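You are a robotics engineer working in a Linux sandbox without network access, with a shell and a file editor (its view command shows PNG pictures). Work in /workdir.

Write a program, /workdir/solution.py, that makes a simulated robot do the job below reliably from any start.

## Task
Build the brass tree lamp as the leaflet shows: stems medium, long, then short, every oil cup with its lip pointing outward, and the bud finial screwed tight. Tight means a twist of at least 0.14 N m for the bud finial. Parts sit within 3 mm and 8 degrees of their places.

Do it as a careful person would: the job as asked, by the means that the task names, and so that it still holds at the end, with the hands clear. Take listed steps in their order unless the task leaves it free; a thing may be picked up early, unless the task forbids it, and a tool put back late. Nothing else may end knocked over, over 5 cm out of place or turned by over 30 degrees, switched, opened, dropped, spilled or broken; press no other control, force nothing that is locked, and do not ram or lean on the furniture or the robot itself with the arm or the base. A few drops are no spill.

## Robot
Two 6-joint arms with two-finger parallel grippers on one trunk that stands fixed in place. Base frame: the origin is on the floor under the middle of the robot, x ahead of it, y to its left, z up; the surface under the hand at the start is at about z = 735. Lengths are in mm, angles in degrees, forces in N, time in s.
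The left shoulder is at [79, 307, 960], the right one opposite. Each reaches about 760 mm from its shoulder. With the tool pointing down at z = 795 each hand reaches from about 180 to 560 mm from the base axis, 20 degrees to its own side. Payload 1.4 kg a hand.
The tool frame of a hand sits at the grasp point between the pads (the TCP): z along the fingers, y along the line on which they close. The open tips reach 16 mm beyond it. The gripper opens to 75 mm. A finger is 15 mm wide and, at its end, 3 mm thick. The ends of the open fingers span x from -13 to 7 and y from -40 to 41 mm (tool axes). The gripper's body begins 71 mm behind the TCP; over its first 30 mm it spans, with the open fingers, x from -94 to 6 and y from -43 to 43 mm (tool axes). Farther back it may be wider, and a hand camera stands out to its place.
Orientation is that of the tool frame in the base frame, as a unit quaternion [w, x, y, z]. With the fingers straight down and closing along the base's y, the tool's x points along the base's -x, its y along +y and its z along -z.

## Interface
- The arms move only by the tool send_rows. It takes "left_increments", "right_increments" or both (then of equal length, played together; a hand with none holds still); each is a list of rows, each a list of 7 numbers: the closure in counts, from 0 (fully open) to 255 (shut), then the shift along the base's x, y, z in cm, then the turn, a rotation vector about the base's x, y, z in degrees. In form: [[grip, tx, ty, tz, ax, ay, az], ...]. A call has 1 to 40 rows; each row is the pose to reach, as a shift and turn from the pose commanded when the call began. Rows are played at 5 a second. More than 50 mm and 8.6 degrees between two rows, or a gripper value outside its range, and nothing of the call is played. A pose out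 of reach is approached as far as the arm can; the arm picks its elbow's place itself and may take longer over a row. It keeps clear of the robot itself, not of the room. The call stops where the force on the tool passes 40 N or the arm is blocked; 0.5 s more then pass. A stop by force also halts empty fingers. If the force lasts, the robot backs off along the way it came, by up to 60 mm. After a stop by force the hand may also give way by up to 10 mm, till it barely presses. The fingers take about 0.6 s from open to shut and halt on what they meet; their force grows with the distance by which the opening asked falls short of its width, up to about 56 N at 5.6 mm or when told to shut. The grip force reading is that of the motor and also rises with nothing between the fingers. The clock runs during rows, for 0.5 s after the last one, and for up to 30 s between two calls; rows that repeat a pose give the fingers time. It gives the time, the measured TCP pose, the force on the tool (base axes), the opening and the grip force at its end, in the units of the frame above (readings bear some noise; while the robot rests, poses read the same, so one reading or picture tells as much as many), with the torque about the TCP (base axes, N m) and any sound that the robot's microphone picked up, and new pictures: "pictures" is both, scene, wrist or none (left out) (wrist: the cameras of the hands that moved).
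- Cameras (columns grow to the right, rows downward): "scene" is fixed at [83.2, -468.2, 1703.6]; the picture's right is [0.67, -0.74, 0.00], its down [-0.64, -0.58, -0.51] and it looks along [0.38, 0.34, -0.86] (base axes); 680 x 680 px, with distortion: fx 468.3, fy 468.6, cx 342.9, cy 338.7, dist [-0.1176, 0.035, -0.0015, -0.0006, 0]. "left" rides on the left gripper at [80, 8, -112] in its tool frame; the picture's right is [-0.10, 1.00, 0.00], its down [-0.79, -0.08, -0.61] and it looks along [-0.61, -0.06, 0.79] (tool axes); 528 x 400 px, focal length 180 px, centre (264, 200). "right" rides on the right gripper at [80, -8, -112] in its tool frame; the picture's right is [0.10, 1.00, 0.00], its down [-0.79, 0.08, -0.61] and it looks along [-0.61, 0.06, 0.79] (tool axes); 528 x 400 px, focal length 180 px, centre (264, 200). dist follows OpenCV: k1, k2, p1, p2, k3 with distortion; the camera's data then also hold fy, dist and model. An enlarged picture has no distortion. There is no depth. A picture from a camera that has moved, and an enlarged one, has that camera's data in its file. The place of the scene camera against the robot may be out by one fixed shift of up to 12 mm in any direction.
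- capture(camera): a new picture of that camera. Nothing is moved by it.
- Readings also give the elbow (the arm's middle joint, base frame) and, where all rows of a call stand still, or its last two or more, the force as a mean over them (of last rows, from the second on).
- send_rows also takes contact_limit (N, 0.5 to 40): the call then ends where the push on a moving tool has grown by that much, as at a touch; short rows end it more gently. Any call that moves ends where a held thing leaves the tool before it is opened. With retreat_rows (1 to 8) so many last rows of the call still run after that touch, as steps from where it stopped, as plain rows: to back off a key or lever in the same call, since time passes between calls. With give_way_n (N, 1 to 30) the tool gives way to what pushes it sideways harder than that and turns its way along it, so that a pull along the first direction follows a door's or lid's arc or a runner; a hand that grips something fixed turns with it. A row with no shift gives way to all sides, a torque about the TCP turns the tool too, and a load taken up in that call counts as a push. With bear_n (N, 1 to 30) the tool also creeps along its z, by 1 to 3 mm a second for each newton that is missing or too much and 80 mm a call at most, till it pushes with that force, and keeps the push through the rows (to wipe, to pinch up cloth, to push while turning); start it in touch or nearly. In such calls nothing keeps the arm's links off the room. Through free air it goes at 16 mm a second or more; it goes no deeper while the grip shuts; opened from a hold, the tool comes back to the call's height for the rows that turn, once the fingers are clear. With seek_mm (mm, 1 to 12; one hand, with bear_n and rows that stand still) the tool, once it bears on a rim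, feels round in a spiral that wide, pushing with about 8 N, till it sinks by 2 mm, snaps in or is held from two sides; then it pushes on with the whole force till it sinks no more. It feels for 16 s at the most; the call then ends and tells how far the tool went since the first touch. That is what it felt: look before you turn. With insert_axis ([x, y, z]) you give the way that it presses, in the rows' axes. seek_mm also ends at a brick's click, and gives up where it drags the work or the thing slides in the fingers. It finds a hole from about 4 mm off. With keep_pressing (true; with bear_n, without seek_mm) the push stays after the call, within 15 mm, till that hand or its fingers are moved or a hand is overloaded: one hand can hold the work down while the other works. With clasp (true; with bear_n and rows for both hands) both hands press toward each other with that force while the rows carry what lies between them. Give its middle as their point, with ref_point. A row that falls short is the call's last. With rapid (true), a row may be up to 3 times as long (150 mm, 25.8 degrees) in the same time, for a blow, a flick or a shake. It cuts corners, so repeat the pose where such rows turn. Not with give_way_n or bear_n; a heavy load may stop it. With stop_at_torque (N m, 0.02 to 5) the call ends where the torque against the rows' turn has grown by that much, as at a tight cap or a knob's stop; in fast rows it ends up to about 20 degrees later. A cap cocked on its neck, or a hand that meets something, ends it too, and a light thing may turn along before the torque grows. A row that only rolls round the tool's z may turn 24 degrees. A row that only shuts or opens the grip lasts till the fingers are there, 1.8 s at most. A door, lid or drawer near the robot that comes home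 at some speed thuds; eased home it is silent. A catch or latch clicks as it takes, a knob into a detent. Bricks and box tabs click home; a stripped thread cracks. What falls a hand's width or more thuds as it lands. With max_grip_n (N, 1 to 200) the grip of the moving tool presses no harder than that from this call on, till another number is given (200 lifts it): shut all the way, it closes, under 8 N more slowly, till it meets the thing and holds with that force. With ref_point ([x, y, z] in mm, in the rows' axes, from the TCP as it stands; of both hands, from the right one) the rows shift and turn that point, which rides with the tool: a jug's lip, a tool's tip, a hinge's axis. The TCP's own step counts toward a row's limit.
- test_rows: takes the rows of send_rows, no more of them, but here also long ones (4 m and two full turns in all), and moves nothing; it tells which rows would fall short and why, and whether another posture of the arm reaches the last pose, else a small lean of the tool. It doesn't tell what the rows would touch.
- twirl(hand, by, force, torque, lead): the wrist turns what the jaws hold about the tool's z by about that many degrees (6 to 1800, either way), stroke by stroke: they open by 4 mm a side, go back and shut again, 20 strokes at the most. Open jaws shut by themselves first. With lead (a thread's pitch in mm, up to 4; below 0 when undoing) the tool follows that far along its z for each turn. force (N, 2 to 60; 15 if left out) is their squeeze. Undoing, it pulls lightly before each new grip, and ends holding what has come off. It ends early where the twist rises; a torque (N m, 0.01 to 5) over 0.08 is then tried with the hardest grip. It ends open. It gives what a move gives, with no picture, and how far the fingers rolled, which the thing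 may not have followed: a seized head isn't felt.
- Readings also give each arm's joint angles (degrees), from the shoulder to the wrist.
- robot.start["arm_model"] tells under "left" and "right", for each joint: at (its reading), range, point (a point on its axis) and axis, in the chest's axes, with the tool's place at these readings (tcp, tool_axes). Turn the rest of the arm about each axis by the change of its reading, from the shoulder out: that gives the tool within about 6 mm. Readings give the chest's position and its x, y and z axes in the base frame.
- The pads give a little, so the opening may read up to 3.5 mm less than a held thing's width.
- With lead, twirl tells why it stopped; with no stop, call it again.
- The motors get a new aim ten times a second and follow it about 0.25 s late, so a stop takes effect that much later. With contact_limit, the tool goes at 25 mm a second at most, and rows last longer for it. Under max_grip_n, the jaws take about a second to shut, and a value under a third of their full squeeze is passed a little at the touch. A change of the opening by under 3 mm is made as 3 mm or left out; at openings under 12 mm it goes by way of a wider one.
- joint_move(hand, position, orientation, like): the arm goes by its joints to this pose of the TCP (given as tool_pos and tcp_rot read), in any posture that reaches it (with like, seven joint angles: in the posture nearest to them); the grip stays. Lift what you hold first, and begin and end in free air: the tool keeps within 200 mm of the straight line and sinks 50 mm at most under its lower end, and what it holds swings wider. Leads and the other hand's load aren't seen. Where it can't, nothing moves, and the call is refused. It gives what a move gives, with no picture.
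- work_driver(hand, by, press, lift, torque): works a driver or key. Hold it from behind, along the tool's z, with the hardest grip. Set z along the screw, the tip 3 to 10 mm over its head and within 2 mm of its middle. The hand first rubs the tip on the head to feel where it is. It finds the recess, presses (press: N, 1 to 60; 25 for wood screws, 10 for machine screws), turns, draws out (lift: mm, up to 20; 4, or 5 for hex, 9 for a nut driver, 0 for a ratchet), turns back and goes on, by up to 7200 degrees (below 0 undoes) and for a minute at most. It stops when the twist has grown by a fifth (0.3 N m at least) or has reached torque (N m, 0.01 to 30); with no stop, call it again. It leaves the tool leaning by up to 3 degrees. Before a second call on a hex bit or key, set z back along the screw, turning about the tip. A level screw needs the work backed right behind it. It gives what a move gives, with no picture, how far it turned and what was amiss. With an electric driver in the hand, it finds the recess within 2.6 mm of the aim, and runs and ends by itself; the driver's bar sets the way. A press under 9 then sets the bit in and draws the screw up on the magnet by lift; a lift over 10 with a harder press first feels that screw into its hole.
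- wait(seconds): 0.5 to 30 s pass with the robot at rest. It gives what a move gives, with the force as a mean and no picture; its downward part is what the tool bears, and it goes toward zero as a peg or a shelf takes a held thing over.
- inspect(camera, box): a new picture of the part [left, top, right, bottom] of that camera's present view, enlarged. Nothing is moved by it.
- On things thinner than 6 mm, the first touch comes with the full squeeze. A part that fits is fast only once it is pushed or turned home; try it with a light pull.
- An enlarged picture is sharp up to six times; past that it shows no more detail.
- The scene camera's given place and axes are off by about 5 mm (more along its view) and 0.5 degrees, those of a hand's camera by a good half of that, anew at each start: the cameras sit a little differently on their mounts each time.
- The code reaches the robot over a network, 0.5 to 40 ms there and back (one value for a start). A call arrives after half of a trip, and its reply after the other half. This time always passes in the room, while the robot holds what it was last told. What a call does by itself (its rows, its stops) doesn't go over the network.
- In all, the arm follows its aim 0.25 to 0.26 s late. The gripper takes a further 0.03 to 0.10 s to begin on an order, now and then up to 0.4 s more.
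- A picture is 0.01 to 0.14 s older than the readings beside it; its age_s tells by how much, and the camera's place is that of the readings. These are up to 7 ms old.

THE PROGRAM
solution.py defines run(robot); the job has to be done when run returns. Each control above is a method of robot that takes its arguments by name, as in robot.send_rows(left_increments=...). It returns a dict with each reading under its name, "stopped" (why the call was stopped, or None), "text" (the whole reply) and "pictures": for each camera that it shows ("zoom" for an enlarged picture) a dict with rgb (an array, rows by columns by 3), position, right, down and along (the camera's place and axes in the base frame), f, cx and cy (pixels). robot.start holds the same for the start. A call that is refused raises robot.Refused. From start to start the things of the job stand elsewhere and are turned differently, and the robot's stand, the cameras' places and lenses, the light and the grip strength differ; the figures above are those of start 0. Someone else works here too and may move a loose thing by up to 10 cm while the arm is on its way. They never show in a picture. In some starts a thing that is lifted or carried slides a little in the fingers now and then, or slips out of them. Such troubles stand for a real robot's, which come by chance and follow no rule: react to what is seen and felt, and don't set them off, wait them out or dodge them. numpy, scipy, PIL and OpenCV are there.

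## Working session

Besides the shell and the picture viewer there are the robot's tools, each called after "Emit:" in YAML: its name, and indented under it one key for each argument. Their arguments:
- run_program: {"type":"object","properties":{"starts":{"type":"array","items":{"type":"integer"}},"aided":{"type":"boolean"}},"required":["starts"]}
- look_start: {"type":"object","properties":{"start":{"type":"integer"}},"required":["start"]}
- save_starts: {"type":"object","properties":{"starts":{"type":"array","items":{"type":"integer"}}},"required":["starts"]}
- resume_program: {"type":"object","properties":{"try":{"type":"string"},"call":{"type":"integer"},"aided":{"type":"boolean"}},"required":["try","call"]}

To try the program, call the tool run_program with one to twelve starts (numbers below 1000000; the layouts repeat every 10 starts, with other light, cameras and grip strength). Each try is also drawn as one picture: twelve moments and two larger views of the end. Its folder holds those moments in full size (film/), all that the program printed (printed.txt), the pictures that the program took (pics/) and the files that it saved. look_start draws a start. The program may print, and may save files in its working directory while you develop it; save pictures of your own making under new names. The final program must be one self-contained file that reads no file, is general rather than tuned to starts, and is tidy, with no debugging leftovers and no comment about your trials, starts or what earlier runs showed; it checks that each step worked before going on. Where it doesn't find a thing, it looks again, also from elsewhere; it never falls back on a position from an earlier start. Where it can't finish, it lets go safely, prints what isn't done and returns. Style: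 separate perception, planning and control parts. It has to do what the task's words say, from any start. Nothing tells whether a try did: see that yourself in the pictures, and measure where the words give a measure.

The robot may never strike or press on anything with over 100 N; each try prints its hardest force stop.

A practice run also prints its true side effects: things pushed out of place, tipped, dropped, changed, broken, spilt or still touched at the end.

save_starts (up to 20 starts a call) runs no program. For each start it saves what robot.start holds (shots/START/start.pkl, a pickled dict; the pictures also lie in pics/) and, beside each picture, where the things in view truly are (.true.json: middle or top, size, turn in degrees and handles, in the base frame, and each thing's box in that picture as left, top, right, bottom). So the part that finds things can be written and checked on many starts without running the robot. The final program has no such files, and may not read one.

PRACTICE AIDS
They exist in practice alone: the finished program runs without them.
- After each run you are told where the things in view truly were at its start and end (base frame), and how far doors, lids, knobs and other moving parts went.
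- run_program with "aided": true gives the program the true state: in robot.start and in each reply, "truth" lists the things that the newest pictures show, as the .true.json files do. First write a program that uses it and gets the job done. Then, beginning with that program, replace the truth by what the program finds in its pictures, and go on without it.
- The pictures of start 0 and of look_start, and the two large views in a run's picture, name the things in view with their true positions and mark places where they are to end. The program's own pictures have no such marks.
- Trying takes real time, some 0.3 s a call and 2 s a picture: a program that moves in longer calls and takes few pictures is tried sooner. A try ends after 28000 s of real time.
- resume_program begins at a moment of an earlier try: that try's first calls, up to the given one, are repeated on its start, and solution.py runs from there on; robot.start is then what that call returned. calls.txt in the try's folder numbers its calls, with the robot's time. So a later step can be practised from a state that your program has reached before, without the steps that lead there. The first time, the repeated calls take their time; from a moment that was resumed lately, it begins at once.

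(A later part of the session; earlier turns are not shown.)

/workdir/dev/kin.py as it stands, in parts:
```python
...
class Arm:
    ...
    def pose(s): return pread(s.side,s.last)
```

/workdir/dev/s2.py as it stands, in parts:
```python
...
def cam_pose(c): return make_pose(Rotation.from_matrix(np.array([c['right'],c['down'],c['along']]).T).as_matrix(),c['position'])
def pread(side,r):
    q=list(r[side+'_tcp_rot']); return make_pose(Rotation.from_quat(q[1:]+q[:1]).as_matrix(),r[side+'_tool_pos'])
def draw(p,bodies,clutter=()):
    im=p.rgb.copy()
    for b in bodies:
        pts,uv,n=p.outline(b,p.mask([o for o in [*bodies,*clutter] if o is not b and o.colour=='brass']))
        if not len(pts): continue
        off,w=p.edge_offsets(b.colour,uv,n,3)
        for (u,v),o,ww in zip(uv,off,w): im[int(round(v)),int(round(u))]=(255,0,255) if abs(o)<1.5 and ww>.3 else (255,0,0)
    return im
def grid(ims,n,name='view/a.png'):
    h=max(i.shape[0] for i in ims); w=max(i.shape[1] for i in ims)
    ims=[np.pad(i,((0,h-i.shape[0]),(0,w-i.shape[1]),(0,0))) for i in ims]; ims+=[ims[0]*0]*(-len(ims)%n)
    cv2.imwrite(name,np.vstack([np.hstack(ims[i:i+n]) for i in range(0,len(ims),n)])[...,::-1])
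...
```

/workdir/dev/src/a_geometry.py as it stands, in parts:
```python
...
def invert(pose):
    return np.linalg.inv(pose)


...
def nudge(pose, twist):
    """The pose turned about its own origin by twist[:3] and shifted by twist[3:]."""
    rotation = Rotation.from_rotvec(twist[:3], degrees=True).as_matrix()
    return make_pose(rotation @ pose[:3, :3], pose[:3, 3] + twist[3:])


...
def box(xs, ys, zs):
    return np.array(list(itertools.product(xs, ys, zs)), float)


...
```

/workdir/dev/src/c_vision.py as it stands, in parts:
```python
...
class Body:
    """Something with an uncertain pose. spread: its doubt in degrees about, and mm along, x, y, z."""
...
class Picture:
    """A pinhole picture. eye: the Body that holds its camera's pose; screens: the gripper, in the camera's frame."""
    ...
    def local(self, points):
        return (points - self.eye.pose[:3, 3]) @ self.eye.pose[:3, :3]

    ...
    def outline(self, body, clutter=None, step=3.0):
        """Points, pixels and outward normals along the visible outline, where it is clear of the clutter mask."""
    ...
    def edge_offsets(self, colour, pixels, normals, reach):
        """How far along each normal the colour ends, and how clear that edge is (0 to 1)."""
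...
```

View /workdir/start0/pics/000_scene.png

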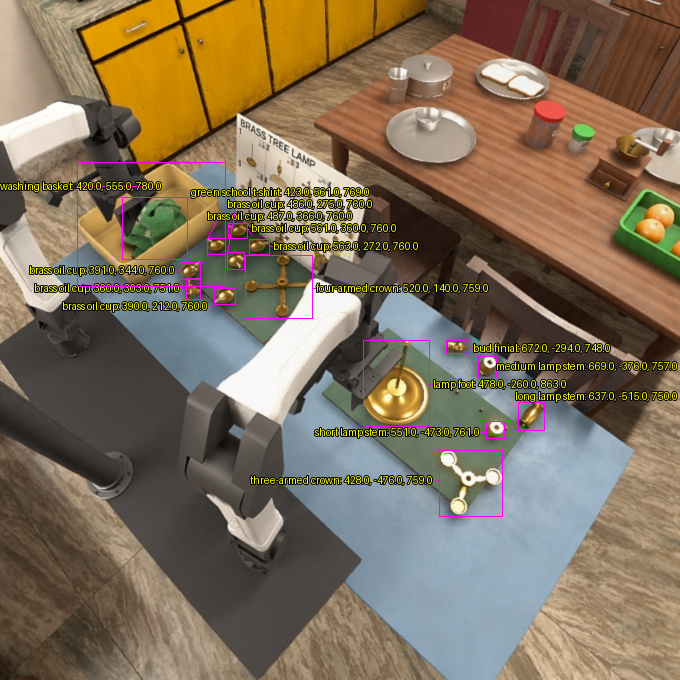

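```bash
cd /workdir; ls -la view runs/006_start10 runs/006_start10/pics | head -80; cat dev/kin.py; cat dev/c3.py; cat shots/0/pics/000_scene.true.json | head -c 2500
```

```text
runs/006_start10:
total 45388
drwxr-xr-x  4 agent agent     4096 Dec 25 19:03 .
drwxr-xr-x 11 agent agent     4096 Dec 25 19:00 ..
-rw-r--r--  1 agent agent     2108 Jan  1  1970 calls.txt
drwxr-xr-x  2 agent agent     4096 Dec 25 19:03 film
-rw-r--r--  1 agent agent  1276523 Jan  1  1970 film.png
-rw-r--r--  1 agent agent 45167021 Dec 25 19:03 log.pkl
drwxr-xr-x  2 agent agent     4096 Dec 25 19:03 pics
-rw-r--r--  1 agent agent       44 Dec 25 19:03 printed.txt
-rw-r--r--  1 agent agent     2147 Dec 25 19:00 solution.py

runs/006_start10/pics:
total 23252
drwxr-xr-x 2 agent agent   4096 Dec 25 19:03 .
drwxr-xr-x 4 agent agent   4096 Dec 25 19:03 ..
-rw-r--r-- 1 agent agent    197 Jan  1  1970 000_left.json
-rw-r--r-- 1 agent agent 282461 Jan  1  1970 000_left.png
-rw-r--r-- 1 agent agent    192 Jan  1  1970 000_right.json
-rw-r--r-- 1 agent agent 337012 Jan  1  1970 000_right.png
-rw-r--r-- 1 agent agent    274 Jan  1  1970 000_scene.json
-rw-r--r-- 1 agent agent 644202 Jan  1  1970 000_scene.png
-rw-r--r-- 1 agent agent    195 Jan  1  1970 002_zoom.json
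-rw-r--r-- 1 agent agent 608268 Jan  1  1970 002_zoom.png
-rw-r--r-- 1 agent agent    196 Jan  1  1970 003_zoom.json
-rw-r--r-- 1 agent agent 676322 Jan  1  1970 003_zoom.png
-rw-r--r-- 1 agent agent    198 Jan  1  1970 004_zoom.json
-rw-r--r-- 1 agent agent 309283 Jan  1  1970 004_zoom.png
-rw-r--r-- 1 agent agent    196 Jan  1  1970 007_zoom.json
-rw-r--r-- 1 agent agent 629347 Jan  1  1970 007_zoom.png
-rw-r--r-- 1 agent agent    195 Jan  1  1970 008_zoom.json
-rw-r--r-- 1 agent agent 685528 Jan  1  1970 008_zoom.png
-rw-r--r-- 1 agent agent    196 Jan  1  1970 009_zoom.json
-rw-r--r-- 1 agent agent 315434 Jan  1  1970 009_zoom.png
-rw-r--r-- 1 agent agent    196 Jan  1  1970 011_zoom.json
-rw-r--r-- 1 agent agent 627323 Jan  1  1970 011_zoom.png
-rw-r--r-- 1 agent agent    196 Jan  1  1970 012_zoom.json
-rw-r--r-- 1 agent agent 685041 Jan  1  1970 012_zoom.png
-rw-r--r-- 1 agent agent    199 Jan  1  1970 013_zoom.json
-rw-r--r-- 1 agent agent 317316 Jan  1  1970 013_zoom.png
-rw-r--r-- 1 agent agent    195 Jan  1  1970 015_zoom.json
-rw-r--r-- 1 agent agent 624427 Jan  1  1970 015_zoom.png
-rw-r--r-- 1 agent agent    196 Jan  1  1970 016_zoom.json
-rw-r--r-- 1 agent agent 683798 Jan  1  1970 016_zoom.png
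-rw-r--r-- 1 agent agent    194 Jan  1  1970 017_zoom.json
-rw-r--r-- 1 agent agent 305402 Jan  1  1970 017_zoom.png
-rw-r--r-- 1 agent agent    196 Jan  1  1970 020_zoom.json
-rw-r--r-- 1 agent agent 618134 Jan  1  1970 020_zoom.png
-rw-r--r-- 1 agent agent    196 Jan  1  1970 021_zoom.json
-rw-r--r-- 1 agent agent 681472 Jan  1  1970 021_zoom.png
-rw-r--r-- 1 agent agent    196 Jan  1  1970 022_zoom.json
-rw-r--r-- 1 agent agent 304708 Jan  1  1970 022_zoom.png
-rw-r--r-- 1 agent agent    197 Jan  1  1970 024_right.json
-rw-r--r-- 1 agent agent 341956 Jan  1  1970 024_right.png
-rw-r--r-- 1 agent agent    197 Jan  1  1970 027_right.json
-rw-r--r-- 1 agent agent 349677 Jan  1  1970 027_right.png
-rw-r--r-- 1 agent agent    198 Jan  1  1970 029_right.json
-rw-r--r-- 1 agent agent 354167 Jan  1  1970 029_right.png
-rw-r--r-- 1 agent agent    197 Jan  1  1970 032_right.json
-rw-r--r-- 1 agent agent 336036 Jan  1  1970 032_right.png
-rw-r--r-- 1 agent agent    197 Jan  1  1970 034_right.json
-rw-r--r-- 1 agent agent 346329 Jan  1  1970 034_right.png
-rw-r--r-- 1 agent agent    195 Jan  1  1970 037_right.json
-rw-r--r-- 1 agent agent 357010 Jan  1  1970 037_right.png
-rw-r--r-- 1 agent agent    197 Jan  1  1970 039_right.json
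-rw-r--r-- 1 agent agent 338600 Jan  1  1970 039_right.png
-rw-r--r-- 1 agent agent    198 Jan  1  1970 042_right.json
-rw-r--r-- 1 agent agent 338470 Jan  1  1970 042_right.png
-rw-r--r-- 1 agent agent    198 Jan  1  1970 044_right.json
-rw-r--r-- 1 agent agent 352708 Jan  1  1970 044_right.png
-rw-r--r-- 1 agent agent    197 Jan  1  1970 047_right.json
-rw-r--r-- 1 agent agent 327778 Jan  1  1970 047_right.png
-rw-r--r-- 1 agent agent    197 Jan  1  1970 049_right.json
-rw-r--r-- 1 agent agent 343316 Jan  1  1970 049_right.png
-rw-r--r-- 1 agent agent    197 Jan  1  1970 052_right.json
-rw-r--r-- 1 agent agent 349249 Jan  1  1970 052_right.png
-rw-r--r-- 1 agent agent    197 Jan  1  1970 054_right.json
-rw-r--r-- 1 agent agent 343644 Jan  1  1970 054_right.png
-rw-r--r-- 1 agent agent    197 Jan  1  1970 056_right.json
-rw-r--r-- 1 agent agent 337089 Jan  1  1970 056_right.png
import numpy as np
from scipy.spatial.transform import Rotation as Rot
D=np.radians
def rx(a): c,s=np.cos(D(a)),np.sin(D(a)); return np.array([[1,0,0],[0,c,-s],[0,s,c]])
def ry(a): c,s=np.cos(D(a)),np.sin(D(a)); return np.array([[c,0,s],[0,1,0],[-s,0,c]])
def rz(a): c,s=np.cos(D(a)),np.sin(D(a)); return np.array([[c,-s,0],[s,c,0],[0,0,1]])
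def T(R,p):
    M=np.eye(4); M[:3,:3]=R; M[:3,3]=p; return M
BASE={'left':np.array([60,300,960.]),'right':np.array([60,-300,960.])}
L1,L2,L3,BEND=264.0,252.24,74.0,13.76
TOOL=np.array([44.0,0,166.3])
def fk(side,q):
    d=lambda a:np.array([np.sin(D(a)),0,np.cos(D(a))])
    ph=q[1]+q[2]+q[3]
    w=np.array([20.,0,0])+L1*d(q[1])+L2*d(q[1]+q[2]-BEND)+L3*d(ph)
    R=rz(q[0])@ry(ph)@rx(q[4])@rz(q[5])
    return T(R,BASE[side]+rz(q[0])@w+R@TOOL)
def ik(side,M):
    R=M[:3,:3]; w=M[:3,3]-R@TOOL-BASE[side]
    yaw=np.degrees(np.arctan2(w[1],w[0])); A=rz(-yaw)@R
    ph=np.degrees(np.arctan2(A[0,2],A[2,2]))%360
    q5=np.degrees(-np.arcsin(A[1,2])); q6=np.degrees(np.arctan2(A[1,0],A[1,1]))
    r=np.hypot(w[0],w[1])-20-L3*np.sin(D(ph)); h=w[2]-L3*np.cos(D(ph))
    c=(r*r+h*h-L1*L1-L2*L2)/(2*L1*L2)
    if abs(c)>1: return None
    e=np.arccos(c); q2=np.degrees(np.arctan2(r,h)-np.arctan2(L2*np.sin(e),L1+L2*c)); q3=np.degrees(e)+BEND
    return np.array([yaw,q2,q3,ph-q2-q3,q5,q6])
def qread(side,r):
    a=r[side+'_joint angles']; s=1 if side=='right' else -1
    return np.array([s*a[0],a[1],a[3],a[4],s*(a[5]-90),s*a[6]])
def pread(side,r):
    q=list(r[side+'_tcp_rot']); return T(Rot.from_quat(q[1:]+q[:1]).as_matrix(),r[side+'_tool_pos'])
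def tool(p,az,a): return T(rz(az)@ry(180-a),p)
class Arm:
    def __init__(s,robot,side):
        s.robot=robot; s.side=side; s.last=robot.start; s.cmd=pread(side,robot.start); s.grip=0
    def play(s,poses,grip=None,**kw):
        if grip is not None: s.grip=grip
        for i in range(0,len(poses),40):
            ch=poses[i:i+40]
            rows=[[s.grip]+list((P[:3,3]-s.cmd[:3,3])/10)+list(Rot.from_matrix(P[:3,:3]@s.cmd[:3,:3].T).as_rotvec(degrees=True)) for P in ch]
            rows=[[float(x) for x in r] for r in rows]
            s.last=s.robot.send_rows(**{s.side+'_increments':rows},pictures='none',**kw); s.cmd=ch[-1]
            if s.last['stopped']: print('STOP',s.last['text']); break
        return s.last
    def goq(s,q,mm=35,deg=6,hold=1,**kw):
        q0=ik(s.side,s.cmd); n=1
        while True:
            P=[fk(s.side,q0+(q-q0)*t) for t in np.linspace(0,1,n+1)]
            if all(np.linalg.norm(a[:3,3]-b[:3,3])<mm and np.degrees(Rot.from_matrix(a[:3,:3].T@b[:3,:3]).magnitude())<deg for a,b in zip(P,P[1:])): break
            n+=1
        return s.play(P[1:]+[P[-1]]*hold,**kw)
    def go(s,M,**kw): return s.goq(ik(s.side,M),**kw)
    def line(s,M,mm=10,hold=1,**kw):
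        n=max(1,int(np.ceil(np.linalg.norm(M[:3,3]-s.cmd[:3,3])/mm)))
        rv=Rot.from_matrix(M[:3,:3]@s.cmd[:3,:3].T).as_rotvec(); n=max(n,int(np.ceil(np.degrees(np.linalg.norm(rv))/6)))
        P=[T(Rot.from_rotvec(rv*t).as_matrix()@s.cmd[:3,:3],s.cmd[:3,3]*(1-t)+M[:3,3]*t) for t in np.linspace(0,1,n+1)[1:]]
        return s.play(P+[P[-1]]*hold,**kw)
    @property
    def q(s): return qread(s.side,s.last)
    @property
    def pose(s): return pread(s.side,s.last)
import sys; sys.path.insert(0,'/workdir/dev')
from per import *
import pickle
from scipy.optimize import least_squares
np.set_printoptions(precision=2,suppress=True,linewidth=190)
out=pickle.load(open('dev/c1.pkl','rb'))
def frames(side,q):
    F=[T(np.eye(3),BASE[side])]
    F.append(F[-1]@T(rz(q[0]),[0,0,0])@T(np.eye(3),[20,0,0]))
    F.append(F[-1]@T(ry(q[1]),[0,0,0])@T(np.eye(3),[0,0,L1]))
    F.append(F[-1]@T(ry(q[2]-BEND),[0,0,0])@T(np.eye(3),[0,0,L2]))
    F.append(F[-1]@T(ry(q[3]+BEND),[0,0,0])@T(np.eye(3),[0,0,L3]))
    F.append(F[-1]@T(rx(q[4]),[0,0,0]))
    F.append(F[-1]@T(rz(q[5]),[0,0,0])@T(np.eye(3),TOOL))
    return F
AX=[2,1,1,1,0,2]
def cols(F,o):
    R=F[:3,:3]; return np.block([[R,np.zeros((3,3))],[np.radians(np.cross(R.T,o-F[:3,3]).T),R]])
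for s in out:
  for side in('right','left'):
    L=[o for o in out[s] if o[0]==side and o[5]>0.6]
    X0=np.mean([inv(o[2])@o[3] for o in L],0); X0=T(Rot.from_matrix(X0[:3,:3]).as_matrix(),X0[:3,3])
    res={}
    for name in ['off','off+geo','off+lin','off+sin','off+shift','off+sin2','off+rot']:
        A=[];y=[];C=[]
        for o in L:
            q=ik(side,o[2]); F=frames(side,q); E=o[2]@X0; c=[cols(f,E[:3,3]) for f in F]
            Jq=np.stack([c[i][:,AX[i]] for i in range(6)],1)
            B=[Jq*2,cols(E,E[:3,3])*[.3,.3,.3,2.5,2.5,2.5]]
            if 'geo' in name: B+=[x*[.7,.7,.7,3,3,3] for x in c]
            if 'lin' in name: B+=[Jq*D(q-[0,20,90,50,0,0])*1]
            if 'sin' in name: B+=[Jq*np.sin(D(q))*1,Jq*np.cos(D(q))*1]
            if 'sin2' in name: B+=[Jq*np.sin(2*D(q))*.5,Jq*np.cos(2*D(q))*.5]
            if 'shift' in name: B+=[c[0]*[.5,.5,.5,10,10,10]]
            if 'rot' in name: 
                Jt=np.stack([cols(F[i],o[2][:3,3])[:,AX[i]] for i in range(6)],1); Jt[:3]=0; B+=[Jt*2]
            A.append(np.hstack(B)); y.append(gap(o[4],E)); C.append(np.linalg.inv(o[6])+np.diag([.05,.05,.05,.2,.2,.2])**2)
        W=[np.linalg.cholesky(np.linalg.inv(c)).T for c in C]
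        AA=np.vstack([w@a for w,a in zip(W,A)]); yy=np.concatenate([w@v for w,v in zip(W,y)])
        x=np.linalg.solve(AA.T@AA+np.eye(AA.shape[1]),AA.T@yy)
        good=[np.sqrt(np.diag(c)).max()<1.6 for c in C]
        e=np.array([v-a@x for a,v in zip(A,y)])
        res[name]='%s %.0f (%.2f %.1f)'%(name,((AA@x-yy)**2).sum()+x@x,np.sqrt((e[good][:,:3]**2).mean()),np.sqrt((e[good][:,3:]**2).mean()))
    print(s,side[0],*res.values())
{"time_s": 0.0, "things": [{"name": "medium lamp stem", "centre": [669.0, -376.0, 757.0], "size": [38.0, 36.0, 44.0], "yaw": -153.0, "tilt": 0, "foot_top_z": [735.0, 779.0], "box": [478, 356, 496, 377]}, {"name": "four-armed crown", "centre": [520.0, 140.0, 759.0], "size": [145.0, 145.0, 24.0], "yaw": -90.0, "tilt": 0, "foot_top_z": [747.0, 771.0], "box": [245, 255, 312, 318]}, {"name": "brass oil cup", "centre": [391.0, 344.0, 760.0], "size": [54.0, 41.0, 26.0], "yaw": 2.0, "tilt": 0, "foot_top_z": [747.0, 773.0], "box": [181, 262, 200, 279]}, {"name": "brass oil cup", "centre": [487.0, 366.0, 760.0], "size": [54.0, 41.0, 26.0], "yaw": 100.0, "tilt": 0, "foot_top_z": [747.0, 773.0], "box": [207, 238, 225, 254]}, {"name": "brass oil cup", "centre": [561.0, 360.0, 760.0], "size": [54.0, 41.0, 26.0], "yaw": 110.0, "tilt": 0, "foot_top_z": [747.0, 773.0], "box": [228, 223, 247, 238]}, {"name": "brass oil cup", "centre": [390.0, 212.0, 760.0], "size": [54.0, 41.0, 26.0], "yaw": 175.0, "tilt": 0, "foot_top_z": [747.0, 773.0], "box": [214, 288, 235, 304]}, {"name": "long lamp stem", "centre": [637.0, -515.0, 750.0], "size": [32.0, 30.0, 60.0], "yaw": 88.0, "tilt": 90, "foot_top_z": [730.0, 770.0], "box": [518, 402, 544, 430]}, {"name": "three-armed crown", "centre": [428.0, -476.0, 759.0], "size": [129.0, 116.0, 24.0], "yaw": -12.0, "tilt": 0, "foot_top_z":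 [747.0, 771.0], "box": [439, 450, 502, 516]}, {"name": "brass oil cup", "centre": [360.0, 303.0, 751.0], "size": [54.0, 41.0, 26.0], "yaw": 46.0, "tilt": 55, "foot_top_z": [722.0, 781.0], "box": [186, 278, 200, 299]}, {"name": "brass oil cup", "centre": [486.0, 275.0, 760.0], "size": [54.0, 41.0, 26.0], "yaw": -110.0, "tilt": 0, "foot_top_z": [747.0, 773.0], "box": [227, 252, 244, 269]}, {"name": "brass oil cup", "centre": [563.0, 272.0, 760.0], "size": [54.0, 41.0, 26.0], "yaw": -30.0, "tilt": 0, "foot_top_z": [747.0, 773.0], "box": [249, 239, 269, 254]}, {"name": "short lamp stem", "centre": [551.0, -473.0, 761.0], "size": [33.0, 31.0, 28.0], "yaw": -163.0, "tilt": 0, "foot_top_z": [747.0, 775.0], "box": [486, 421, 504, 438]}, {"name": "bud finial", "centre": [672.0, -294.0, 748.0], "size": [27.0, 27.0, 52.0], "yaw": -57.0, "tilt": 90, "foot_top_z": [735.0, 762.0], "box": [446, 340, 469, 353]}, {"name": "green school t-shirt", "centre": [423.0, 561.0, 769.0], "corners": [[373.0, 653.0, 740.0], [320.0, 511.0, 747.0], [450.0, 480.0, 751.0], [527.0, 632.0, 741.0]], "top_z": 840.0, "own_corners": [[436.0, 528.0
```

```bash
cd /workdir; cat > dev/f1.py <<'E'
from s2 import *
log,G,_=pickle.load(open('runs/006_start10/log.pkl','rb')); ims=[]
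for r,c in [G[2],G[5],G[8],G[11],G[14]]:
    print(r['right_gripper_width'],c['f'],c['cx'],c['cy'],c['rgb'].shape, invert(pread('right',r))@cam_pose(c))
    ims.append(cv2.resize((255*(c['rgb']/255.)**0.6).astype(np.uint8),None,fx=1.4,fy=1.4))
ims.append(cv2.resize((255*(log[0][3]['rgb']/255.)**0.6).astype(np.uint8),None,fx=1.4,fy=1.4))
grid(ims,2)
E
python3 dev/f1.py
```

```text
import 0.6806850433349609 [('four-armed crown', 859, 10), ('three-armed crown', 587, 8), ('oil cup', 276, 4), ('medium stem', 342, 5), ('long stem', 374, 5), ('short stem', 254, 5), ('bud finial', 241, 5), ('lamp foot', 2645, 6)]
74.9 359.7 264.0 160.0 (400, 528, 3) [[   0.1    -0.79   -0.61   80.12]
 [   1.      0.08    0.06   -7.89]
 [   0.     -0.61    0.79 -111.76]
 [   0.      0.      0.      1.  ]]
74.9 359.7 264.0 160.0 (400, 528, 3) [[   0.1    -0.79   -0.61   79.71]
 [   1.      0.08    0.06   -7.5 ]
 [   0.     -0.61    0.79 -111.59]
 [   0.      0.      0.      1.  ]]
30.8 359.7 264.0 160.0 (400, 528, 3) [[   0.1    -0.79   -0.61   79.71]
 [   1.      0.08    0.06   -7.5 ]
 [   0.     -0.61    0.79 -111.49]
 [   0.      0.      0.      1.  ]]
30.8 359.7 264.0 160.0 (400, 528, 3) [[   0.1    -0.79   -0.61   79.78]
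 [   1.      0.08    0.06   -7.95]
 [   0.     -0.61    0.79 -111.63]
 [   0.      0.      0.      1.  ]]
0.0 359.7 264.0 160.0 (400, 528, 3) [[   0.1    -0.79   -0.61   80.14]
 [   1.      0.08    0.06   -8.31]
 [   0.     -0.61    0.79 -111.52]
 [   0.      0.      0.      1.  ]]
```

View /workdir/view/a.png

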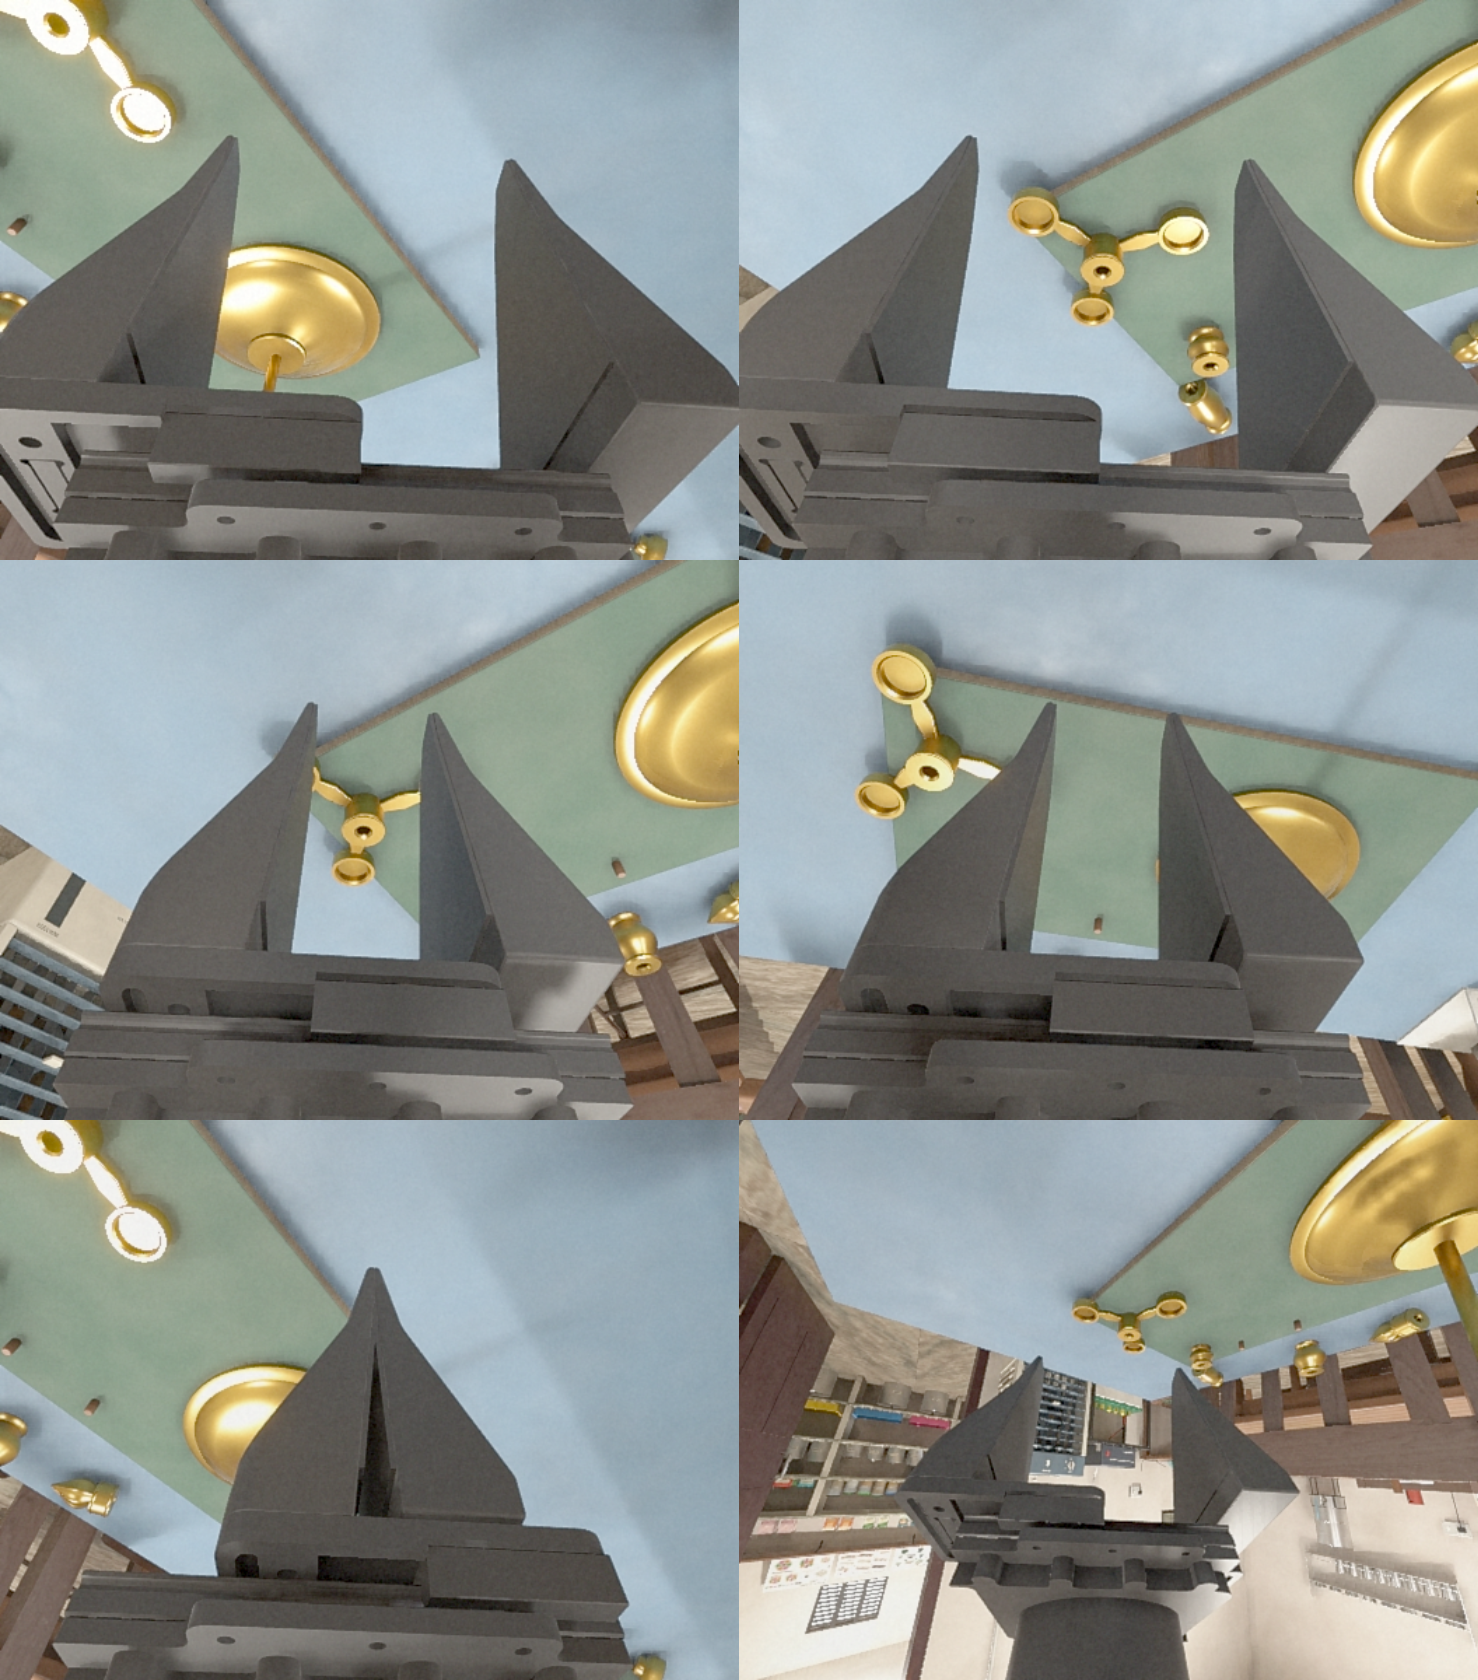

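```bash
cd /workdir; cat dev/s1.py | head -60; python3 - <<'E'
import sys; sys.path.insert(0,'dev')
from s2 import *
for s in range(0,20,3):
    st=pickle.load(open(f'shots/{s}/start.pkl','rb'))
    for side in ('left','right'):
        c=st['pictures'][side]; M=invert(pread(side,st))@cam_pose(c); print(s,side,c['f'],c['cx'],c['cy'],M[:3,3],M[:3,2],M[:3,0],st[side+'_gripper_width'],[k for k in c if k not in('rgb','f','cx','cy','position','right','down','along')])
E
```

```text
import sys; sys.path.insert(0,'/workdir/dev')
from per import *
import pickle,json
from scipy.optimize import least_squares
from scipy.spatial import cKDTree
np.set_printoptions(precision=1,suppress=True,linewidth=190)
a,_=pickle.load(open('runs/004_start10/z.pkl','rb'))
b,_=pickle.load(open('runs/004_start19/z.pkl','rb'))
def z7(i):
    c=json.load(open(f'runs/003_start7/pics/{i:03d}_zoom.json')); c['rgb']=cv2.imread(f'runs/003_start7/pics/{i:03d}_zoom.png')[...,::-1].copy(); return c
def coarse(p,body,rad):
    pts,uv,n=p.outline(body); m=cv2.GaussianBlur(p.maps[body.colour],(0,0),2)
    best=max(((p.sample(m,uv+[dx,dy]-3*n)-p.sample(m,uv+[dx,dy]+3*n)).sum(),dx,dy) for dx in range(-rad,rad+1,3) for dy in range(-rad,rad+1,3))
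    d=p.project(body.pose[None,:3,3])[1][0]; body.pose[:3,3]+=p.eye.pose[:3,:2]@np.array(best[1:])*d/p.f
def shapefit(name,make,x0,obs,sig=1.0):
    x0=np.array(x0,float); x=x0.copy(); S=[]
    for c,pose in obs:
        p=Picture(c,Body([],cam_pose(c),[0]*6)); bd=Body(make(x),pose,[1,1,8,6,6,6]); coarse(p,bd,75); S.append((p,bd))
    for it in range(4):
        tg=[]
        for p,bd in S:
            bd.pieces=make(x); q=refine([p],[bd],[10,6,4] if it==0 else [4,3]); pts,uv,n,off,w=p.edges(bd,[],6 if it<2 else 3); k=w>.5; tg.append((uv+off[:,None]*n)[k])
        def f(y):
            r=[]
            for i,((p,bd),t) in enumerate(zip(S,tg)):
                pp=twist(bd.pose,np.r_[0,0,y[len(x)+3*i+2]*(name in('cup','c3','c4')),p.eye.pose[:3,:2]@y[len(x)+3*i:len(x)+3*i+2]])
                _,uv,n=p.outline(Body(make(y[:len(x)]),pp,[0]*6),step=1.5); j=cKDTree(uv).query(t)[1]; r.append(((t-uv[j])*n[j]).sum(1))
            return np.concatenate(r+[(y[:len(x)]-x0)/sig*2])
        y=np.r_[x,np.zeros(3*len(S))]
        for _ in range(2):
            r=f(y); J=np.stack([(f(y+.15*e)-f(y-.15*e))/.3 for e in np.eye(len(y))],1); w=1/(1+r**2); w[-len(x):]=1
            y-=np.linalg.solve(J.T@(J*w[:,None])+np.eye(len(y))*.1,J.T@(w*r))
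        x=y[:len(x)]
    ims=[]
    for p,bd in S:
        bd.pieces=make(x); q=refine([p],[bd],[4,3,3]); im=draw(p,[bd]); uv=p.outline(bd)[1]; c=(uv.min(0)+uv.max(0))/2; s=max(np.ptp(uv,axis=0))/2+8
        ims.append(cv2.resize(cv2.getRectSubPix(im,(int(2*s),int(2*s)),tuple(c)),(380,380),interpolation=cv2.INTER_AREA if s>190 else cv2.INTER_LINEAR)); print('   q %.2f %.2f'%q[:2],bd.pose[:3,3],np.degrees(np.arctan2(bd.pose[1,0],bd.pose[0,0])).round(1))
    print(name,x); return ims
def stem(H,hs):
    def make(x):
        half=[(x[0],-H/2),(x[1],-H/2+1.2),(x[2],-H/2+4),(x[3],-H/2+4.5)]+[(r,-h) for r,h in zip(x[4:],hs)]
        return lathe(half+[(r,-h) for r,h in half[::-1] if h<0])
    return make
P=lambda p,R=np.eye(3):T(R,p)
if __name__=='__main__':
  ims=[]
  ims+=shapefit('medium',stem(44,[13,9,5,2.2,0]),[13.3,14.4,13,11.8,14,16.3,18,18.7,19],[(a[0][2],P(a[0][1])),(b[0][2],P(b[0][1]))])
  ims+=shapefit('long',stem(60,[18,12,6,0]),[13.3,14.4,13,11.8,13.5,14.8,15.7,16],[(b[6][2],P(b[6][1])),(a[6][2],P(a[6][1],rz(88)@ry(90)))])
  ims+=shapefit('short',stem(28,[6.5,4,2,0]),[13.3,14.4,13,11.8,13.5,15.3,16.2,16.5],[(a[11][2],P(a[11][1])),(b[11][2],P(b[11][1]))])
  fin=lambda x:lathe([(x[0],0),(x[1],1.5),(x[0],2.8),(x[0],13),(x[1],14.3),(x[0],16),(x[2],16.1),(x[3],21),(x[4],27),(x[5],34),(x[6],43),(x[7],52)])
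  ims+=shapefit('fin',fin,[13.5,14.3,8.5,12,13.3,11,5.5,.6],[(a[12][2],P(a[12][1],rz(-57)@ry(90))@T(np.eye(3),[0,0,-26]))])
  cup=lambda x:lathe([(x[0]-1,0),(x[0],1),(x[0],x[1]),(x[2],x[3]),(x[4],x[5]),(x[4],x[6]-1.5),(x[7],x[6])])+[prism([(19,x[8]),(x[9],x[10]),(x[9],-x[10]),(19,-x[8])],x[11],x[6])]
  cp=lambda p,y:P(p,rz(y))@T(np.eye(3),[-6.5,0,-13])
  ims+=shapefit('cup',cup,[11.2,7.5,17.5,11,20.7,16,23,21.4,7,33,1.2,19.5],[(a[5][2],cp(a[5][1],175)),(b[5][2],cp(b[5][1],-54)),(z7(7),cp([486,275,760],-110)),(z7(7),cp([416,360,760],60)),(z7(8),cp([398,84,760],-155))])
  def crown(n,ph):
    def make(x):
        arm=lathe([(x[1],0),(x[1],x[2])]); out=lathe([(13.5,0),(13.5,21.3),(x[3],22.4),(13.5,24)])
        for k in range(n):
            M=T(rz(ph+k*360/n),[0,0,0])
            out+=[apply(M,arm[0]+[x[0],0,0]),apply(M,prism([(12,x[4]),(x[5],x[6]),(x[0]-13,x[7]),(x[0]-13,-x[7]),(x[5],-x[6]),(12,-x[4])],x[8],x[9]))]
import 0.5494599342346191 [('four-armed crown', 859, 10), ('three-armed crown', 587, 8), ('oil cup', 276, 4), ('medium stem', 342, 5), ('long stem', 374, 5), ('short stem', 254, 5), ('bud finial', 241, 5), ('lamp foot', 2645, 6)]
0 left 179.8 264.0 200.0 [  80.91    7.66 -112.48] [-0.61 -0.06  0.79] [-0.1  1.  -0. ] 75.1 ['age_s']
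0 right 179.8 264.0 200.0 [  79.92   -7.49 -111.43] [-0.61  0.06  0.79] [0.1 1.  0. ] 75.1 ['age_s']
3 left 179.8 264.0 200.0 [  79.71    8.36 -112.08] [-0.61 -0.06  0.79] [-0.1  1.  -0. ] 75.1 ['age_s']
3 right 179.8 264.0 200.0 [  79.95   -8.07 -111.73] [-0.61  0.06  0.79] [ 0.1  1.  -0. ] 75.1 ['age_s']
6 left 179.8 264.0 200.0 [  80.43    7.58 -112.21] [-0.61 -0.06  0.79] [-0.1  1.   0. ] 75.1 ['age_s']
6 right 179.8 264.0 200.0 [  80.13   -7.63 -111.93] [-0.61  0.06  0.79] [0.1 1.  0. ] 75.1 ['age_s']
9 left 179.8 264.0 200.0 [  81.07    8.12 -112.04] [-0.61 -0.06  0.79] [-0.1  1.  -0. ] 75.0 ['age_s']
9 right 179.8 264.0 200.0 [  80.23   -7.51 -111.45] [-0.61  0.06  0.79] [0.1 1.  0. ] 75.0 ['age_s']
12 left 179.8 264.0 200.0 [  80.71    7.16 -112.19] [-0.61 -0.06  0.79] [-0.1  1.  -0. ] 75.1 ['age_s']
12 right 179.8 264.0 200.0 [  80.44   -7.59 -111.67] [-0.61  0.06  0.79] [0.1 1.  0. ] 75.1 ['age_s']
15 left 179.8 264.0 200.0 [  80.51    7.09 -112.13] [-0.61 -0.06  0.79] [-0.1  1.   0. ] 75.2 ['age_s']
15 right 179.8 264.0 200.0 [  80.12   -7.89 -111.83] [-0.61  0.06  0.79] [0.1 1.  0. ] 75.2 ['age_s']
18 left 179.8 264.0 200.0 [  80.43    7.9  -112.09] [-0.61 -0.06  0.79] [-0.1  1.  -0. ] 75.0 ['age_s']
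18 right 179.8 264.0 200.0 [  80.13   -7.43 -112.13] [-0.61  0.06  0.79] [ 0.1  1.  -0. ] 75.0 ['age_s']
```

```bash
cd /workdir; cat > dev/f2.py <<'E'
from s2 import *
from scipy.spatial import cKDTree
log,G,_=pickle.load(open('runs/006_start10/log.pkl','rb'))
def tips(x,opening):
    zt,xa,xb,t0, z1,xc,xd,t1, z2,xe,xf,t2,y2, z3,xg,t3,y3=x
    s0=box((xa,xb),(0,t0),[zt]); s1=box((xc,xd),(0,t1),[z1]); s2=box((xe,xf),(y2,t2),[z2]); s3=box((xg,xf),(y3,t3),[z3])
    return [(p+[0,opening/2,0])*[1,side,1] for side in(1,-1) for p in (np.vstack([s0,s1,s2]),np.vstack([s2,s3]))]
x0=np.array([15,-3,4,1.5, 6,-13,6,3.5, -8,-28,7,6.5,0.3, -35,-57,18,1.5])
sig=np.array([2,3,3,1, .1,3,1,1.5, 3,4,.5,2,1, .1,5,4,2])
obs=[]
eye=None
for r,c in [G[2],G[5],G[8],G[11],G[14]]:
    if eye is None: eye=Body([],invert(pread('right',r))@cam_pose(c),[.3,.3,.3,3,3,3])
    obs.append((Picture(c['rgb'],c['f'],(c['cx'],c['cy']),eye),r['right_gripper_width'],eye.pose.copy()))
for s in range(20):
    st=pickle.load(open(f'shots/{s}/start.pkl','rb'))
    for side in('left','right'):
        c=st['pictures'][side]; e=Body([],invert(pread(side,st))@cam_pose(c),[.3,.3,.3,3,3,3])
        obs.append((Picture(c['rgb'],c['f'],(c['cx'],c['cy']),e),75.0,e.pose.copy()))
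eyes=list(dict.fromkeys(o[0].eye for o in obs)); e0={o[0].eye:o[2] for o in obs}
x=x0.copy()
def outl(p,x,w,step=3.0):
    pts,uv,n=p.outline(Body(tips(x,w),np.eye(4),colour='dark'),step=step); k=pts[:,2]>-30; return pts[k],uv[k],n[k]
tw={e:np.zeros(6) for e in eyes}; S=np.array([.3,.3,.3,2.5,2.5,2.5])
for it in range(9):
    H=np.diag(np.r_[sig**-2.,np.tile(S**-2.,len(eyes))]); g=np.r_[(x0-x)/sig**2,np.concatenate([-tw[e]/S**2 for e in eyes])]; q=[]
    reach=[10,8,6,5,4,3,3,3,3][it]
    for p,w,_ in obs:
        pts,uv,n=outl(p,x,w); off,cl=p.edge_offsets('dark',uv,n,reach*(1 if p.focal>200 else .7)); t=uv+off[:,None]*n
        def dist(xx):
            _,u,nn=outl(p,xx,w,1.0); j=cKDTree(u).query(t)[1]; return ((t-u[j])*nn[j]).sum(1)
        J=np.zeros((len(t),len(g))); d0=dist(x)
        for i in range(len(x)):
            d=np.zeros(len(x)); d[i]=.2; J[:,i]=-(dist(x+d)-d0)/.2
        rate=np.c_[p.focal*n,-((uv-p.centre)*n).sum(1)]/p.local(pts)[:,2:]@p.eye.pose[:3,:3].T
        k=len(x)+6*eyes.index(p.eye); J[:,k:k+6]=-np.c_[np.radians(np.cross(pts-p.eye.pose[:3,3],rate)),rate]
        ww=cl/(max(.5,reach/4)**2+off**2)/4; H+=J.T@(J*ww[:,None]); g+=J.T@(ww*off); q.append(np.mean((np.abs(off)<.8)&(cl>.3)))
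    d=np.linalg.solve(H,g); x+=d[:len(x)]
    for i,e in enumerate(eyes): tw[e]+=d[len(x)+6*i:len(x)+6*i+6]; e.pose=nudge(e0[e],tw[e])
    print(it,x,np.round(q[:5],2),np.mean(q[5:]))
T=np.array([tw[e] for e in eyes]); print(T[0]); print('L',T[1::2].mean(0),T[1::2].std(0)); print('R',T[2::2].mean(0),T[2::2].std(0)); print(np.round(q[5:],2))
ims=[cv2.resize(draw(p,[Body(tips(x,w),np.eye(4),colour='dark')])[60:300,20:500],None,fx=1.5,fy=1.5) for p,w,_ in [obs[0],obs[2],obs[4]]]
ims+=[cv2.resize(draw(p,[Body(tips(x,w),np.eye(4),colour='dark')])[140:260,144:384],None,fx=3,fy=3) for p,w,_ in [obs[5],obs[8],obs[12]]]
grid(ims,2)
E
time python3 dev/f2.py
```

```text
import 0.5455639362335205 [('four-armed crown', 859, 10), ('three-armed crown', 587, 8), ('oil cup', 276, 4), ('medium stem', 342, 5), ('long stem', 374, 5), ('short stem', 254, 5), ('bud finial', 241, 5), ('lamp foot', 2645, 6)]
0 [ 14.98  -3.03   4.62   1.95   5.99 -13.17   6.11   4.08  -8.06 -28.     6.83   6.44   0.59 -35.03 -57.74  17.64   2.48] [0.   0.   0.04 0.01 0.18] 0.222419986836712
1 [ 15.5   -2.93   5.25   2.32   6.   -13.81   6.53   4.19  -8.2  -27.81   6.55   6.49   0.81 -35.03 -58.42  17.38   3.42] [0.33 0.33 0.37 0.42 0.13] 0.47201206795381906
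2 [ 15.44  -3.22   5.61   2.53   6.   -13.66   6.64   4.23  -8.32 -27.65   6.43   6.43   0.89 -35.02 -58.31  17.18   3.78] [0.67 0.71 0.68 0.71 0.05] 0.710688004059928
3 [ 15.35  -3.43   6.     2.59   6.   -13.59   6.66   4.21  -8.45 -27.44   6.42   6.47   0.86 -35.03 -58.09  17.03   3.88] [0.86 0.87 0.73 0.72 0.03] 0.8248784246839748
4 [ 15.31  -3.66   6.19   2.57   5.99 -13.43   6.64   4.26  -8.56 -27.37   6.46   6.49   0.86 -35.02 -57.79  16.93   3.89] [0.95 0.94 0.78 0.75 0.05] 0.8577335698248181
5 [ 15.36  -3.69   6.23   2.64   6.   -13.48   6.3    4.51  -8.73 -27.2    6.43   6.57   0.8  -35.03 -57.51  16.98   3.85] [0.94 0.95 0.77 0.77 0.06] 0.8756211451913494
6 [ 15.32  -3.9    6.23   2.65   6.   -13.46   6.15   4.6   -8.91 -27.02   6.35   6.68   0.74 -35.02 -57.2   17.04   3.81] [0.95 0.96 0.79 0.78 0.06] 0.882404518304406
7 [ 15.25  -3.97   6.3    2.64   6.   -13.35   6.17   4.61  -9.05 -26.93   6.39   6.73   0.71 -35.03 -56.84  17.     3.75] [0.97 0.97 0.8  0.83 0.06] 0.886621847399387
8 [ 15.22  -4.04   6.33   2.64   5.99 -13.38   6.15   4.63  -9.17 -26.99   6.42   6.74   0.73 -35.04 -56.38  16.99   3.63] [0.97 0.97 0.82 0.83 0.06] 0.8875434528867888
[-0.25 -0.1   0.2  -5.    0.07  3.14]
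L [-0.01  0.03 -0.03  0.35  0.48  0.21] [0.07 0.05 0.07 2.72 1.75 1.89]
R [-0.01  0.02 -0.   -0.16  0.57  0.97] [0.07 0.05 0.06 2.58 1.35 1.78]
[0.9  0.86 0.86 0.84 0.97 0.76 0.89 0.87 0.92 0.87 0.93 0.95 0.92 0.9  0.88 0.85 0.9  0.9  0.92 0.84 0.9  0.9  0.84 0.88 0.9  0.78 0.9  0.9  0.92 0.83 0.86 0.86 0.96
 0.96 0.88 0.83 0.93 0.9  0.94 0.89]
real	0m6.092s
user	0m11.365s
sys	0m0.168s
```

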